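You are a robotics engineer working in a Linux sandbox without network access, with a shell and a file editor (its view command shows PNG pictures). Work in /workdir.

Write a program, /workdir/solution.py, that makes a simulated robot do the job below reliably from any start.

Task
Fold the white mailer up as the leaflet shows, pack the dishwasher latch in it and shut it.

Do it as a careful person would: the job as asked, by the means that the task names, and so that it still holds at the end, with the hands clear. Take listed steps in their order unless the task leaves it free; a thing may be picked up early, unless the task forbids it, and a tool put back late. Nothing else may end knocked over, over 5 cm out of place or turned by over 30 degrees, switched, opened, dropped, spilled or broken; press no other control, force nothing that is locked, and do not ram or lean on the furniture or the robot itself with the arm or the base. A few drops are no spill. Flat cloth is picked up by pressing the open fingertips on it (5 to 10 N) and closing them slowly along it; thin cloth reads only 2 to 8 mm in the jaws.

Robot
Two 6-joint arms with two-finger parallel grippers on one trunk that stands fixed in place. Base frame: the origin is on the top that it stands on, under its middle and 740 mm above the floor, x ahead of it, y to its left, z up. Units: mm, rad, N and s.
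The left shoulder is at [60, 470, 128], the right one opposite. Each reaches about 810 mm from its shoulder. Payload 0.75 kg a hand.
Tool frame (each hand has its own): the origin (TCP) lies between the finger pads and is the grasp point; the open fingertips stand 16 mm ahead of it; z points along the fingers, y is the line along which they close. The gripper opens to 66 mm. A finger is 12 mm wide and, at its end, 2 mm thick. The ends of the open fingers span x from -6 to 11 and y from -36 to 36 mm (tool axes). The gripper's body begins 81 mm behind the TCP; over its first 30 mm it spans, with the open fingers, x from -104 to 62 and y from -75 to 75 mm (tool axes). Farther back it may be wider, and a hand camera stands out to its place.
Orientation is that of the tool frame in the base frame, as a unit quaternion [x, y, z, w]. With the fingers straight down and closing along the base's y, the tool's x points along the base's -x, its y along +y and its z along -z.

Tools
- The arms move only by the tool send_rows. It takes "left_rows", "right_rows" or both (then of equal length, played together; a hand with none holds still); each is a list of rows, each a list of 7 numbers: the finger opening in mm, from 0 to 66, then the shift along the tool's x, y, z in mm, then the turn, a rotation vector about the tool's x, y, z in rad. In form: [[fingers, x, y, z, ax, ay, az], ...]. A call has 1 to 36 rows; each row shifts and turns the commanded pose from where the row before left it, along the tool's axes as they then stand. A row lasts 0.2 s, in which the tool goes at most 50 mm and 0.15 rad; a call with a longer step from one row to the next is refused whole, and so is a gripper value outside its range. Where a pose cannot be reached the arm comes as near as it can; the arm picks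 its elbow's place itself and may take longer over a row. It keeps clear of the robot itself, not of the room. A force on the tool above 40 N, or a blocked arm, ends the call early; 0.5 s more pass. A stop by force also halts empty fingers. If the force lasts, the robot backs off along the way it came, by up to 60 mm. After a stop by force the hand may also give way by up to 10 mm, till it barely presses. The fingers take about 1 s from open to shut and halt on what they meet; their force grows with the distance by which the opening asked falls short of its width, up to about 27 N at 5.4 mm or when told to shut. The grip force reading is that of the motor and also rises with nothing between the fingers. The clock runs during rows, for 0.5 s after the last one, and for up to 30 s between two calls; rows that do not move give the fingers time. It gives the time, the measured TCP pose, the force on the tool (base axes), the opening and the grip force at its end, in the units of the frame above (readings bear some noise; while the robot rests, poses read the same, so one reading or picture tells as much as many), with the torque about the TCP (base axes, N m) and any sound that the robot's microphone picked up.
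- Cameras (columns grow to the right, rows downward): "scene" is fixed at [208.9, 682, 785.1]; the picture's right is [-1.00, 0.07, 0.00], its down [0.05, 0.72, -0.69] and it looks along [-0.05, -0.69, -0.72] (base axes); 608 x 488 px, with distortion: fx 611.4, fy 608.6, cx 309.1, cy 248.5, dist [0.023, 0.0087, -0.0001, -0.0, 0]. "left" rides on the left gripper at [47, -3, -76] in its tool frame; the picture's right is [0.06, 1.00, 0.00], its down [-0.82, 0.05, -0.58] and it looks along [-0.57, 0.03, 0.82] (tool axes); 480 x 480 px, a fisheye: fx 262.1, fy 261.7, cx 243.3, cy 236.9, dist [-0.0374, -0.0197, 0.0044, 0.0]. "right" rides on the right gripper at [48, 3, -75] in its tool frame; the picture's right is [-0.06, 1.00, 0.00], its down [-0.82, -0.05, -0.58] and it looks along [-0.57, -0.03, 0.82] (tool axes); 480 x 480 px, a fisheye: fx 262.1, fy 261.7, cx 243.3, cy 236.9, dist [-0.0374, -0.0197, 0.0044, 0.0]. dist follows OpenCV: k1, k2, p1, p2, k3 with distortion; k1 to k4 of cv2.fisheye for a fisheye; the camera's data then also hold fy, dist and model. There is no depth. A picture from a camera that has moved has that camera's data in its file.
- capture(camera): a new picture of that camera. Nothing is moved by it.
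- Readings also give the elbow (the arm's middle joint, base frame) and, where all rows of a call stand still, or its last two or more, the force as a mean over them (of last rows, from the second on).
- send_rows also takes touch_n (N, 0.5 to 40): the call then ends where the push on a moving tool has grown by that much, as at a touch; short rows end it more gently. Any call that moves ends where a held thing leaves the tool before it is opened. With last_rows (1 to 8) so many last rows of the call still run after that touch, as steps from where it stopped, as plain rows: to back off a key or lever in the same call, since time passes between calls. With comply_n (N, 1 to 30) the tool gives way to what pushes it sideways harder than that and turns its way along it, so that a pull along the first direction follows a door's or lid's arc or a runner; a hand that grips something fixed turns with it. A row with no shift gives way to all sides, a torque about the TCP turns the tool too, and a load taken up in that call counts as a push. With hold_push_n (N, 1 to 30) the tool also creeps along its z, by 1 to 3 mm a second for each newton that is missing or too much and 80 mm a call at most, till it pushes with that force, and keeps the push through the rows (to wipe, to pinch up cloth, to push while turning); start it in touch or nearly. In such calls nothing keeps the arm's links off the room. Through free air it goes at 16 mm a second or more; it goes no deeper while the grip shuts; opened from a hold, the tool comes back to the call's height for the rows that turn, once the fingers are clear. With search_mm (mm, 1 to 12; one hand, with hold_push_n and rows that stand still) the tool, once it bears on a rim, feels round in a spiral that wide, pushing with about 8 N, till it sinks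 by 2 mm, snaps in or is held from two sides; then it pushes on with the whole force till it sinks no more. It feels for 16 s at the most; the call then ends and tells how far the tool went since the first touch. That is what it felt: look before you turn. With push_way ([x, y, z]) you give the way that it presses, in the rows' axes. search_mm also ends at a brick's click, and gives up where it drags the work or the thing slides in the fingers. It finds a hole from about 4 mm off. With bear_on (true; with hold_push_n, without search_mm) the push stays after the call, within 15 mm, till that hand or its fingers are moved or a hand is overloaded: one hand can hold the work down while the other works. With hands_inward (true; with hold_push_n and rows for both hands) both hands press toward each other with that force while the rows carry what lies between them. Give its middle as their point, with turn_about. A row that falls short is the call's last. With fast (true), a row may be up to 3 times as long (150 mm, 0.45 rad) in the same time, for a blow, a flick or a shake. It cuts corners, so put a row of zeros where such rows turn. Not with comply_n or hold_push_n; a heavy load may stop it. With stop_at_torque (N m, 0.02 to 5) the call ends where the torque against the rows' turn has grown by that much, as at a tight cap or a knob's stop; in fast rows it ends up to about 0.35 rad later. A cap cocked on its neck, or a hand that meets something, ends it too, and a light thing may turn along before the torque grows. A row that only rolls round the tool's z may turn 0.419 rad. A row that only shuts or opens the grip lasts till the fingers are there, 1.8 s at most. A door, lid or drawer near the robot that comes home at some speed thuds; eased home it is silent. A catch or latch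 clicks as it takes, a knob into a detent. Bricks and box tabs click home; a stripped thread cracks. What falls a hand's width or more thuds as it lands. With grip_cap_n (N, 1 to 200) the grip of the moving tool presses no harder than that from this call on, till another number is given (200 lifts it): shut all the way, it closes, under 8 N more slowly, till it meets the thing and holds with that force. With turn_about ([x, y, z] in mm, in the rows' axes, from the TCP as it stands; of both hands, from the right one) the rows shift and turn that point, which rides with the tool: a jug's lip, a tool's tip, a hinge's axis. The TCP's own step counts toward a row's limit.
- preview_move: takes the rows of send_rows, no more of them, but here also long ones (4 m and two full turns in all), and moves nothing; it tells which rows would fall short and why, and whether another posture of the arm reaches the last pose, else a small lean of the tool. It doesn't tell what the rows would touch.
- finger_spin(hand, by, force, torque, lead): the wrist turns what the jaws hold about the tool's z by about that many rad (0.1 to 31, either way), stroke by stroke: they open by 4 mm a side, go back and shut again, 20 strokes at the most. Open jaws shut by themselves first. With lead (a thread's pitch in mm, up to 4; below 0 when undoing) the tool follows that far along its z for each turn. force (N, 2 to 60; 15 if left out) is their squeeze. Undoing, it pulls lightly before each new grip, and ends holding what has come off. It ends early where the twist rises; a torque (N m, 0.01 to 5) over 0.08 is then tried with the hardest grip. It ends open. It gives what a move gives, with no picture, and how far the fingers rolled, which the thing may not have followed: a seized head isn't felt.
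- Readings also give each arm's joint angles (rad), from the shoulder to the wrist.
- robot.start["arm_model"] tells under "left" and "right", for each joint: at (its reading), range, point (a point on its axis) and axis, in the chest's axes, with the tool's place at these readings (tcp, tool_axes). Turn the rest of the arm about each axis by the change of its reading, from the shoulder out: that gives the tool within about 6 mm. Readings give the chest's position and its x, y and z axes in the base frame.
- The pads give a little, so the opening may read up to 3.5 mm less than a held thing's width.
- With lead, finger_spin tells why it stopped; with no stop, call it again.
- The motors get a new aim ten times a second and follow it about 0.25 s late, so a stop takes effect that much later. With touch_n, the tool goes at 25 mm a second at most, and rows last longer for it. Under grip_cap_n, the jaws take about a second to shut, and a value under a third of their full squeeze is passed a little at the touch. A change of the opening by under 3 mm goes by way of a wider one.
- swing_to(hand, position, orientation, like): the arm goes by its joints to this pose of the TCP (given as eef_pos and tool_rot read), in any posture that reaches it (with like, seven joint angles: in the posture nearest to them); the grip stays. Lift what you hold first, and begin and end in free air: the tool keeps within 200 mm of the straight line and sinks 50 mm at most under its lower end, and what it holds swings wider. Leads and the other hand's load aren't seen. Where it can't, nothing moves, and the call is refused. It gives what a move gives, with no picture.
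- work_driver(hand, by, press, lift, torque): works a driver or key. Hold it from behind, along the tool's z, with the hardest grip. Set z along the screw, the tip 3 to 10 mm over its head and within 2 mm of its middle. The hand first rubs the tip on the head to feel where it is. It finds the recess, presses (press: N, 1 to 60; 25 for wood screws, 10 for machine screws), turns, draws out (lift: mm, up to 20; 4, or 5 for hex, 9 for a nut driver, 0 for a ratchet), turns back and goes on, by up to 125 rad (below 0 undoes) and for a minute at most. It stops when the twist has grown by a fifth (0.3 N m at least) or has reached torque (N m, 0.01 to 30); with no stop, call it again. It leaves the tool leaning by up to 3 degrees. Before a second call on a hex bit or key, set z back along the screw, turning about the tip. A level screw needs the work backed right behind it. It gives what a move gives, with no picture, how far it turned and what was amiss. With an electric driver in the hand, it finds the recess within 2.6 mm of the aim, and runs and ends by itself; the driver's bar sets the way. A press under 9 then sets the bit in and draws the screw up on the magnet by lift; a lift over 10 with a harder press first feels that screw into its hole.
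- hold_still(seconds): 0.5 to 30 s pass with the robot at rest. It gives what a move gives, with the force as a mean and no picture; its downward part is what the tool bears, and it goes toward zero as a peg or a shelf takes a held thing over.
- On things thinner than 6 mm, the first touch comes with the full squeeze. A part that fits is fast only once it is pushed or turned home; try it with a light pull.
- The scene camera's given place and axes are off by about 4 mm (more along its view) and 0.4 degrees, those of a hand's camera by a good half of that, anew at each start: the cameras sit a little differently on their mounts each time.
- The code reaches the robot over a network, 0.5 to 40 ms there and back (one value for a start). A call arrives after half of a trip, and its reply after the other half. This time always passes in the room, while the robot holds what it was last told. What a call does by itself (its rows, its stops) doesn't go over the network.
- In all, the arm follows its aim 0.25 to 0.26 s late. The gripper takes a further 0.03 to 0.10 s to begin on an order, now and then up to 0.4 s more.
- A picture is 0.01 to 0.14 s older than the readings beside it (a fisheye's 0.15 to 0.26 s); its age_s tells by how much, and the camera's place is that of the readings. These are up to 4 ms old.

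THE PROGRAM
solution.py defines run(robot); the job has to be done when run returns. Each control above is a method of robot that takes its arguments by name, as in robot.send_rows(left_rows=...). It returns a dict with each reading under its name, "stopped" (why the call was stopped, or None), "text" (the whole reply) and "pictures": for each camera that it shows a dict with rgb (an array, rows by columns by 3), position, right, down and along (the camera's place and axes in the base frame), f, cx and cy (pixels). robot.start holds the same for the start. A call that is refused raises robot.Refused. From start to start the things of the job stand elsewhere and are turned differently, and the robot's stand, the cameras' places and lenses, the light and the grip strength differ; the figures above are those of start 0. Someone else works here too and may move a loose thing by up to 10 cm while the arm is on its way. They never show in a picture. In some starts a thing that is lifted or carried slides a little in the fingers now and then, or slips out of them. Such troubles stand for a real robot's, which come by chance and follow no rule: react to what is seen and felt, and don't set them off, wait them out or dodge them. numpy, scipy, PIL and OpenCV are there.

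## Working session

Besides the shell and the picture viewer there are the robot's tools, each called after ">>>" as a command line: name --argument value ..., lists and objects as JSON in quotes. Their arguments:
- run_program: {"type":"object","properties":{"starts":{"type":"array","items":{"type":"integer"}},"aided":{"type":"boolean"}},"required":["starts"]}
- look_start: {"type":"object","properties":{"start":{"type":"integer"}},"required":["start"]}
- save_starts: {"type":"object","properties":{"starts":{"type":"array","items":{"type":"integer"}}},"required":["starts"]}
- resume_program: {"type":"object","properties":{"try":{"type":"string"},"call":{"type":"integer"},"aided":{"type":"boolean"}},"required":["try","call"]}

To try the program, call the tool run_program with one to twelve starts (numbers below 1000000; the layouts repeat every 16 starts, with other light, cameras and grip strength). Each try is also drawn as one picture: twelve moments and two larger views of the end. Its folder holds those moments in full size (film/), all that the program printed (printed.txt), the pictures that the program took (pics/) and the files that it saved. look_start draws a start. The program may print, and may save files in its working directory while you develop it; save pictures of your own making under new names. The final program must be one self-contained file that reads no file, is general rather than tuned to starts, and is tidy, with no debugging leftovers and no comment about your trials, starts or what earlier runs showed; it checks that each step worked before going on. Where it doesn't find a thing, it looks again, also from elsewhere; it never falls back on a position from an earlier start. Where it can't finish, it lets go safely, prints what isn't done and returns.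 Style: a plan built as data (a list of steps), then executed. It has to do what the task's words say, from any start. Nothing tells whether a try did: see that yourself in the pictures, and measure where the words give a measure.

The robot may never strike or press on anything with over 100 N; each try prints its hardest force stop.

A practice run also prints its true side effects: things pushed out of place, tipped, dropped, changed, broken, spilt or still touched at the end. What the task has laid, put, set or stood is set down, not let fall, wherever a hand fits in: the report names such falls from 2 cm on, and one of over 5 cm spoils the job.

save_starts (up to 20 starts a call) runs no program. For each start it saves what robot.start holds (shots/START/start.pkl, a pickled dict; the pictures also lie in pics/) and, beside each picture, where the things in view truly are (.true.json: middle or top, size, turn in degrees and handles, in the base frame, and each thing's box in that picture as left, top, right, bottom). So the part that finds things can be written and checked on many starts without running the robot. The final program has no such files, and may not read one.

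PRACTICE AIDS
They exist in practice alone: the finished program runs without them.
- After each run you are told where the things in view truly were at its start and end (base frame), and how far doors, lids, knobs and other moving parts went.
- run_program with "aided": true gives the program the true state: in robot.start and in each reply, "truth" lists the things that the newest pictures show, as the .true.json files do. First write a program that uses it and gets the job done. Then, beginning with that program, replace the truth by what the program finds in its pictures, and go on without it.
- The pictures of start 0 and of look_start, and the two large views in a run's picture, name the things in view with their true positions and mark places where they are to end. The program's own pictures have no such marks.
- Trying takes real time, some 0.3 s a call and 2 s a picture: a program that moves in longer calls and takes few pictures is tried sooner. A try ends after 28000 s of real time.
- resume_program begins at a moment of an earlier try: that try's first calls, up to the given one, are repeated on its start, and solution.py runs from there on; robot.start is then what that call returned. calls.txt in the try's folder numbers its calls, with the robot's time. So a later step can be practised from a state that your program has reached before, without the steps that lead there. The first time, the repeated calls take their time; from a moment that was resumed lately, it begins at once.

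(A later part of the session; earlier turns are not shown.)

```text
truly, at the end (base frame, mm): white mailer middle [198.0, -33.0, 2.0], turned 66.0 degrees; white mailer inside top [194.0, -31.0, 3.0], turned 66.0 degrees; white mailer left wall top middle [160.0, -115.0, 53.0], turned to 82.7 degrees (shut 90.0, open 0.0); white mailer right wall top middle [235.0, 49.0, 53.0], turned to 91.1 degrees (shut 90.0, open 0.0); white mailer lid middle [198.0, -33.0, 50.0], turned to 90.9 degrees (shut 90.0, open 0.0); white mailer front wall middle [251.0, -57.0, 27.0], turned to 85.1 degrees (shut 90.0, open 0.0); white mailer tuck flap middle [247.0, -55.0, 26.0], turned to 88.5 degrees (shut 90.0, open 0.0); white mailer left inner wall middle [162.0, -112.0, 28.0], turned to 96.5 degrees (shut 90.0, open 0.0); white mailer right lid wing middle [232.0, 40.0, 32.0], turned to 93.5 degrees (shut 90.0, open 0.0); white mailer left outer wall middle [159.0, -118.0, 27.0], turned to 89.5 degrees (shut 90.0, open 0.0); white mailer right outer wall middle [237.0, 52.0, 27.0], turned to 89.5 degrees (shut 90.0, open 0.0); white mailer right inner wall middle [234.0, 46.0, 27.0], turned to 88.3 degrees (shut 90.0, open 0.0); mailer leaflet middle [455.0, 31.0, 133.0], turned -105.0 degrees; white mailer back wall middle [147.0, -10.0, 27.0], turned to 91.5 degrees (shut 90.0, open 0.0)
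truly, parts that move: white mailer left inner wall turns from 90 (shut) to 0 (open) degrees: 0 at the start, 0 to 108.8 on the way, 96.5 at the end; white mailer left wall top turns from 90 (shut) to 0 (open) degrees: 0 at the start, 0 to 99.3 on the way, 82.7 at the end; white mailer left back ear turns from 90 (shut) to 0 (open) degrees: 0 at the start, -6.4 to 154.1 on the way, 89.5 at the end; white mailer left outer wall turns from 90 (shut) to 0 (open) degrees: -0 at the start, -0 to 90.4 on the way, 89.5 at the end; white mailer left lid wing turns from 90 (shut) to 0 (open) degrees: 0 at the start, 0 to 157.4 on the way, 94.3 at the end; white mailer left front ear turns from 90 (shut) to 0 (open) degrees: -0 at the start, -14.4 to 158.2 on the way, 89.4 at the end; white mailer back wall turns from 90 (shut) to 0 (open) degrees: -0 at the start, -0 to 91.5 on the way, 91.5 at the end; white mailer lid turns from 90 (shut) to 0 (open) degrees: -0 at the start, -3.1 to 91 on the way, 90.9 at the end
Trying to slide the blank to the edge of the table: the blank did not come along.
The latch is packed and the mailer is shut.
```

```bash
cd /workdir && cmp solution.py runs/082_start123/solution.py && echo SAME; wc -l solution.py; ls runs | tail -15; grep -n -i -E "open\(|imread|imwrite|pickle|truth|np\.load|\.save|start [0-9]|run [0-9]|trial|debug" solution.py | head -30
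```

```text
SAME
1739 solution.py
081_start58
081_start59
081_start97
082_start123
082_start124
082_start126
082_start127
082_start128
082_start130
082_start133
082_start135
082_start136
082_start138
082_start141
082_start148
501:        """Place and axes of the camera, by the arm's calibration or a trial one."""
874:            trials = [np.r_[state[:i], angle, state[i + 1:]] for angle in (state[i], *range(0, 141, 7))]
875:            state = max(trials, key=lambda trial: score(views, trial) - 0.35 * abs(trial[i] - expected[i]))
```

```bash
cd /workdir && ls runs/082_start124 runs/082_start124/film | head -50
```

```text
runs/082_start124:
calls.txt
film
film.png
pics
printed.txt
solution.py

runs/082_start124/film:
00_0s.png
01_36s.png
02_77s.png
03_113s.png
04_158s.png
05_241s.png
06_366s.png
07_524s.png
08_720s.png
09_845s.png
10_993s.png
11_1141s.png
```

View /workdir/runs/082_start124/film.png

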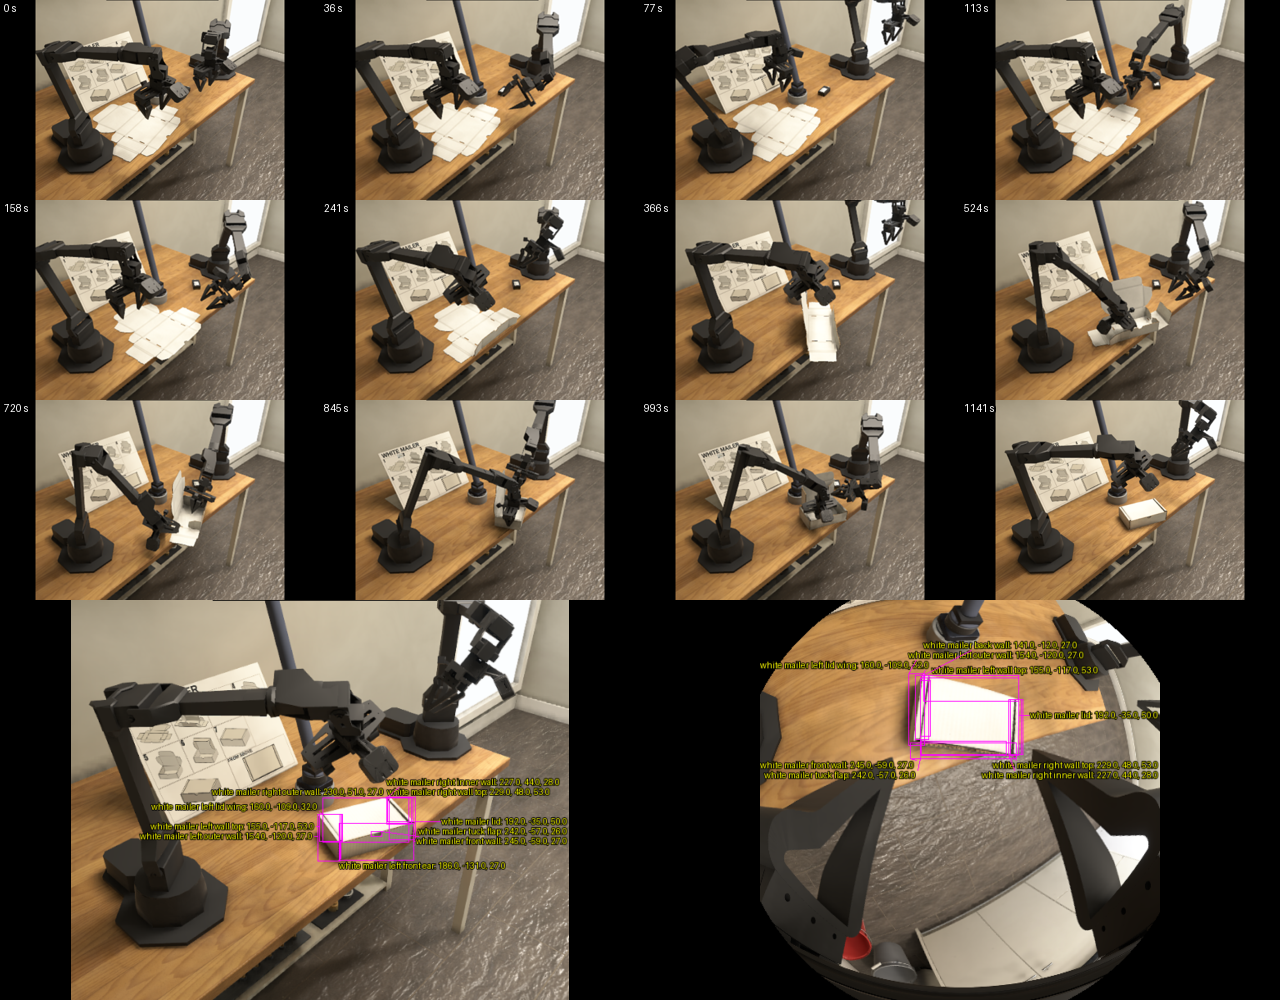

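```bash
cd /workdir && cat runs/082_start124/printed.txt | head -60; sed -n 1,60p solution.py; tail -90 solution.py
```

```text
Trying to roll the left wall over: the outer panel rests at 49 degrees.
The latch is packed and the mailer is shut.
"""Fold the white mailer, pack the dishwasher latch in it and shut it.

Lengths are mm, forces N and angles degrees (joint angles rad). The hand cameras find the
mailer, calibrate the arms on it and check every step. PLAN, at the end, lists the steps.
"""
import re
from collections import namedtuple
from contextlib import suppress

import cv2
import numpy as np
from scipy.optimize import least_squares
from scipy.spatial.distance import cdist
from scipy.spatial.transform import Rotation


class Failed(Exception):
    """A step did not do what it should."""


def require(condition, trouble):
    if not condition:
        raise Failed(trouble)


# ---------------------------------------------------------------- geometry

def heading(deg):
    return np.array([np.cos(np.radians(deg)), np.sin(np.radians(deg))])


def rot(vector):
    return cv2.Rodrigues(np.asarray(vector, float))[0]


def rotvec(matrix):
    return Rotation.from_matrix(matrix).as_rotvec()


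def Rx(deg):
    return rot([np.radians(deg), 0, 0])


def Ry(deg):
    return rot([0, np.radians(deg), 0])


def Rz(deg):
    return rot([0, 0, np.radians(deg)])


def tool(tilt, azimuth, roll):
    """Fingers leaning by tilt from straight down toward azimuth; at roll 0 they close level."""
    return Rz(azimuth) @ Ry(180 - tilt) @ Rz(roll)


# ---------------------------------------------------------------- arms

SIDE, OTHER = {'left': 1, 'right': -1}, {'left': 'right', 'right': 'left'}
UPPER_ARM, FOREARM, HAND, ELBOW_BEND = 305.9, 300.0, 200.0, 0.1961
# When a step fails, so many steps before it as `redo` says are done again with it.
# A step with an `edge` is done only where the blank faces that edge of the table.
Step = namedtuple('Step', 'title action side arguments folds redo edge', defaults=(1, {}, {}, 0, None))
Fold = namedtuple('Fold', 'least usual most')
WALL, EAR, WING = Fold(65, 85, 110), Fold(55, 90, 125), Fold(75, 95, 130)
BENT, HIDDEN = Fold(-45, -11, 45), Fold(-np.inf, 90, np.inf)
CREASED = {'outer': Fold(5, 19, 80), 'top': Fold(28, 58, 125)}
ROLLED = {'outer': Fold(72, 90, 108), 'top': HIDDEN, 'inner': HIDDEN, 'front ear': HIDDEN, 'back ear': HIDDEN}
FRONT = {'front': WALL, 'front ear+': BENT, 'front ear-': BENT}
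TRIES = 3
SEARCH = [Step('find the mailer and the latch', find_mailer)]
PLAN = [
    Step('move the leaflet farther off', carry_leaflet, arguments=dict(home=False), edge='near'),
    Step('put the latch aside', put_latch_aside, arguments=dict(spot=LATCH_SPOT), edge='far'),
    Step('slide the blank to the edge of the table', slide_to_edge),
    Step('put the latch aside', put_latch_aside, arguments=dict(spot=Place(330, 380, -45)), edge='near'),
    Step('refine the calibration', refine_calibration, arguments=dict(views=SECOND_VIEWS), edge='far'),
    Step('fold the front wall up', fold_front, -1, folds=FRONT, edge='far'),
    Step('fold the front wall up', turn_front_up, folds=FRONT, edge='near'),
    Step('bring the blank round', move_mailer, edge='near', arguments=dict(
        goal=(225, -45, 62), by='front', via=[(-25, 150, 148), (170, 140, 145), (230, 90, 90)], grip_y=-45)),
    Step('turn the lid to the right hand', move_mailer, -1, dict(goal=(238, -110, 40), by='front', inset=32)),
    Step('refine the calibration', refine_calibration, arguments=dict(views=CALIBRATION_VIEWS), edge='near'),
    Step('fold the back wall up', fold_back, -1, folds={'back': WALL}),
    Step('turn the left side to the hands', move_mailer, -1, dict(goal=(215, -110, -25), by='front')),
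    Step('fold the left ears in', fold_ears, 1, folds={'front ear': EAR, 'back ear': EAR}),
    Step('crease the left wall', crease_side, 1, dict(by='front'), CREASED),
    Step('roll the left wall over', roll_side_over, 1, folds=ROLLED),
    Step('lock the left wall', lock_tabs, 1, redo=1),
    Step('turn the right side to the hands', move_mailer, 1, dict(goal=(222, -5, 25), by='side')),
    Step('fold the right ears in', fold_ears, -1, folds={'front ear': EAR, 'back ear': EAR}),
    Step('crease the right wall', crease_side, -1, dict(by='side'), CREASED),
    Step('roll the right wall over', roll_side_over, -1, folds=ROLLED),
    Step('lock the right wall', lock_tabs, -1, redo=1),
    Step('fold the right wing in', fold_wing, -1, folds={'wing': WING}),
    Step('turn the left side to the hands', move_mailer, 1, dict(goal=(195, -35, -25), by='side')),
    Step('fold the left wing in', fold_wing, 1, folds={'wing': WING}),
    Step('pack the latch', pack_latch),
    Step('crease the lid', crease_lid, folds={'lid': Fold(8, 26, 50), 'tuck': Fold(25, 43, 70)}),
    Step('shut the lid', shut_lid, folds={'lid': Fold(79, 90, 105), 'tuck': HIDDEN}),
    Step('put the leaflet back', carry_leaflet, arguments=dict(home=True), edge='near'),
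]


def perform(job, step):
    job.side = step.side
    job.expected = job.folded(step.folds)
    step.action(job, **step.arguments)
    if step.folds:
        job.look(step.folds)


def recover(job, steps, place):
    """Before the last step is tried again: free the hands, look, and fetch the mailer back if it has been moved."""
    job.back_off()
    if job.edge_x:
        job.look()
        placings = [step for step in steps if step.action in (slide_to_edge, move_mailer)]
        if placings and placings[-1] is not steps[-1] and not job.lies_at(place, (15, 25, 10)):
            perform(job, placings[-1])
    for step in steps[-1 - steps[-1].redo:-1]:
        perform(job, step)


def carry_out(job, steps):
    """Do the steps in order; tells whether all were done."""
    for number, step in enumerate(steps):
        place = job.place
        for attempt in range(TRIES):
            try:
                if attempt:
                    recover(job, steps[:number + 1], place)
                perform(job, step)
                break
            except Failed as trouble:
                print(f'Trying to {step.title}: {trouble}.')
        else:
            with suppress(Failed):
                job.back_off()
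            print('Not done:', '; '.join(left.title for left in steps[number:]))
            return False
    return True


def run(robot):
    job = Job(robot)
    if carry_out(job, SEARCH) and carry_out(job, [step for step in PLAN if step.edge in (None, job.edge)]):
        print('The latch is packed and the mailer is shut.')
    else:
        print('The job is not finished.')
```

```bash
cd /workdir && for s in 123 124 126 127 128 130 133 135 136 138 141 148; do echo "$s: $(ls -d runs/*_start$s | tr '\n' ' ') | $(tr '\n' ' ' < runs/082_start$s/printed.txt)"; done
python3 - <<'E'
from PIL import Image, ImageDraw
import glob
S=[123,124,126,127,128,130,133,135,136,138,141,148]
W,H=456,366
m=Image.new('RGB',(W*4,H*3))
for i,s in enumerate(S):
    f=sorted(glob.glob(f'runs/082_start{s}/film/*.png'))[-1]
    im=Image.open(f).convert('RGB').resize((W,H),Image.LANCZOS)
    ImageDraw.Draw(im).text((5,5),str(s),fill=(255,0,0))
    m.paste(im,((i%4)*W,(i//4)*H))
m.save('tmp/ends082.png')
E
```

```text
123: runs/082_start123  | Trying to slide the blank to the edge of the table: the blank did not come along. The latch is packed and the mailer is shut. 
124: runs/082_start124  | Trying to roll the left wall over: the outer panel rests at 49 degrees. The latch is packed and the mailer is shut. 
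126: runs/082_start126  | The latch is packed and the mailer is shut. 
127: runs/082_start127  | The latch is packed and the mailer is shut. 
128: runs/082_start128  | The latch is packed and the mailer is shut. 
130: runs/082_start130  | The latch is packed and the mailer is shut. 
133: runs/082_start133  | The latch is packed and the mailer is shut. 
135: runs/082_start135  | The latch is packed and the mailer is shut. 
136: runs/082_start136  | The latch is packed and the mailer is shut. 
138: runs/082_start138  | The latch is packed and the mailer is shut. 
141: runs/082_start141  | The latch is packed and the mailer is shut. 
148: runs/082_start148  | Trying to slide the blank to the edge of the table: the blank did not come along. The latch is packed and the mailer is shut. 
```

View /workdir/tmp/ends082.png

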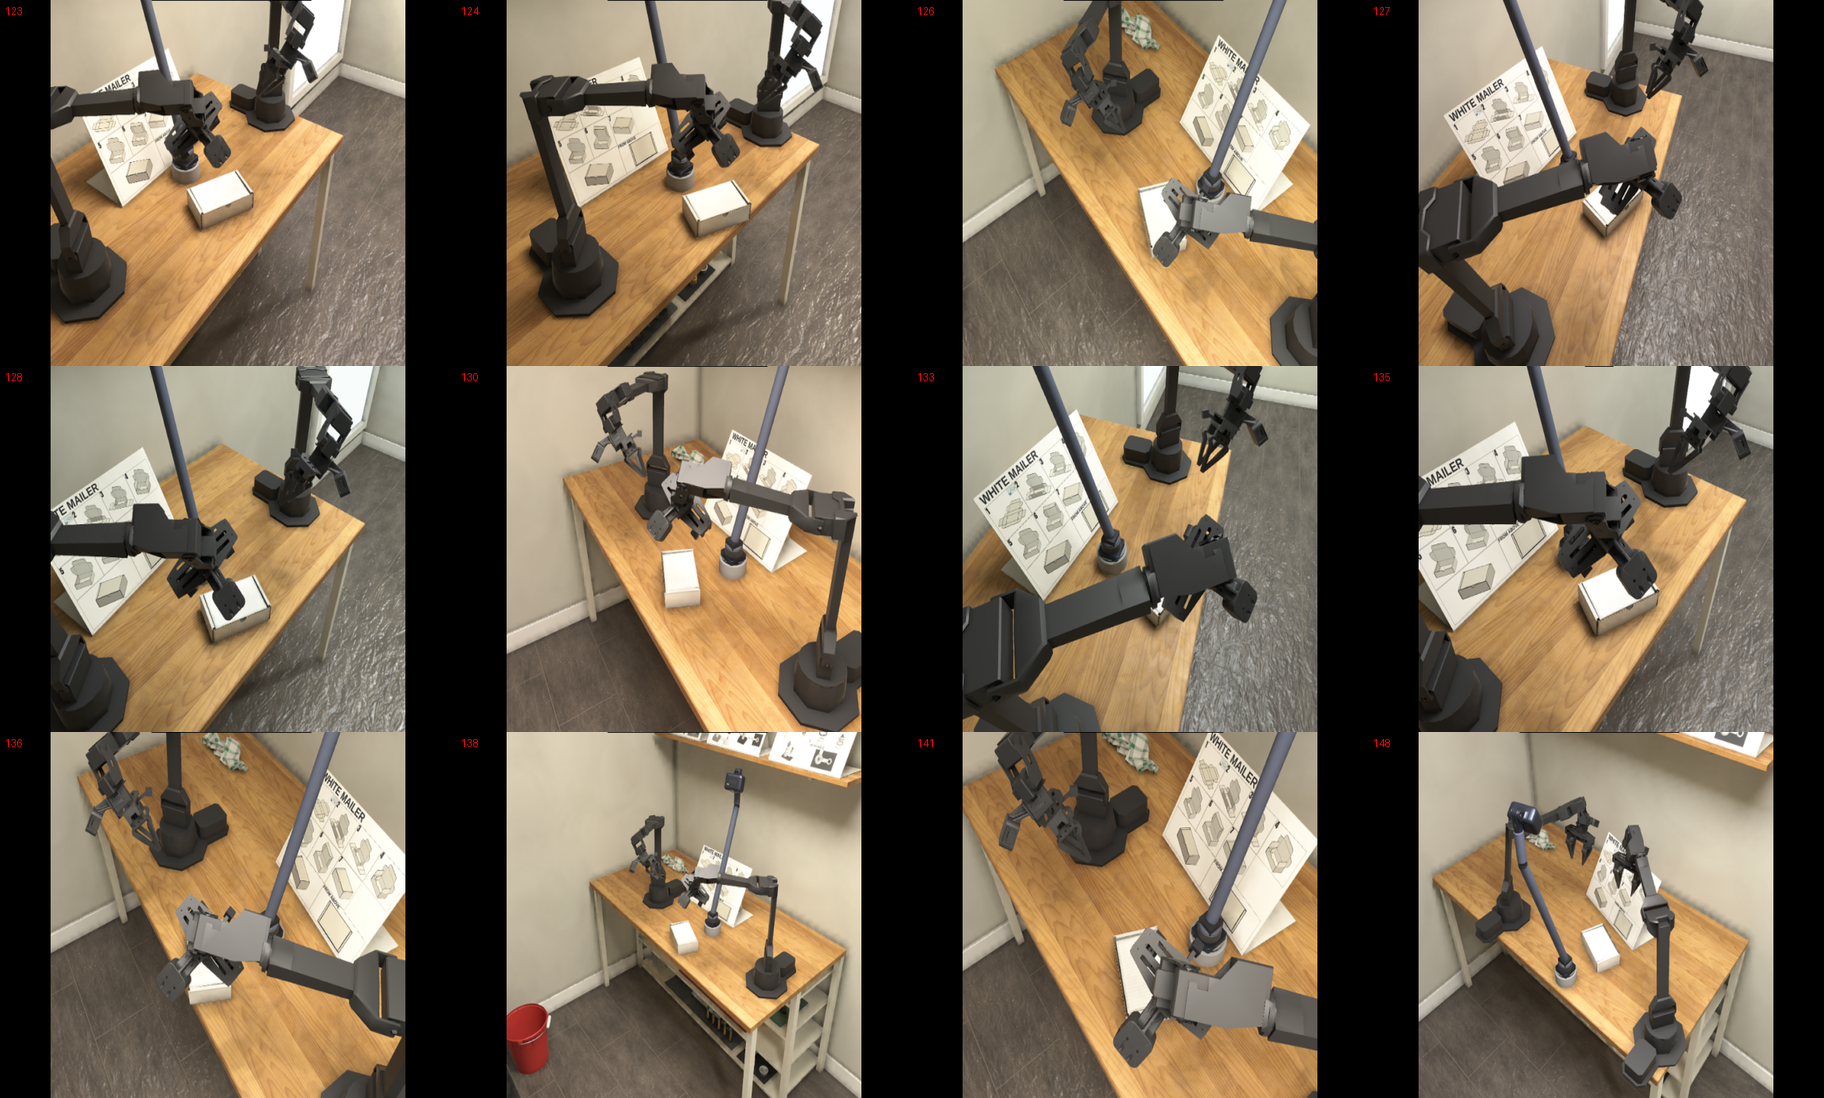

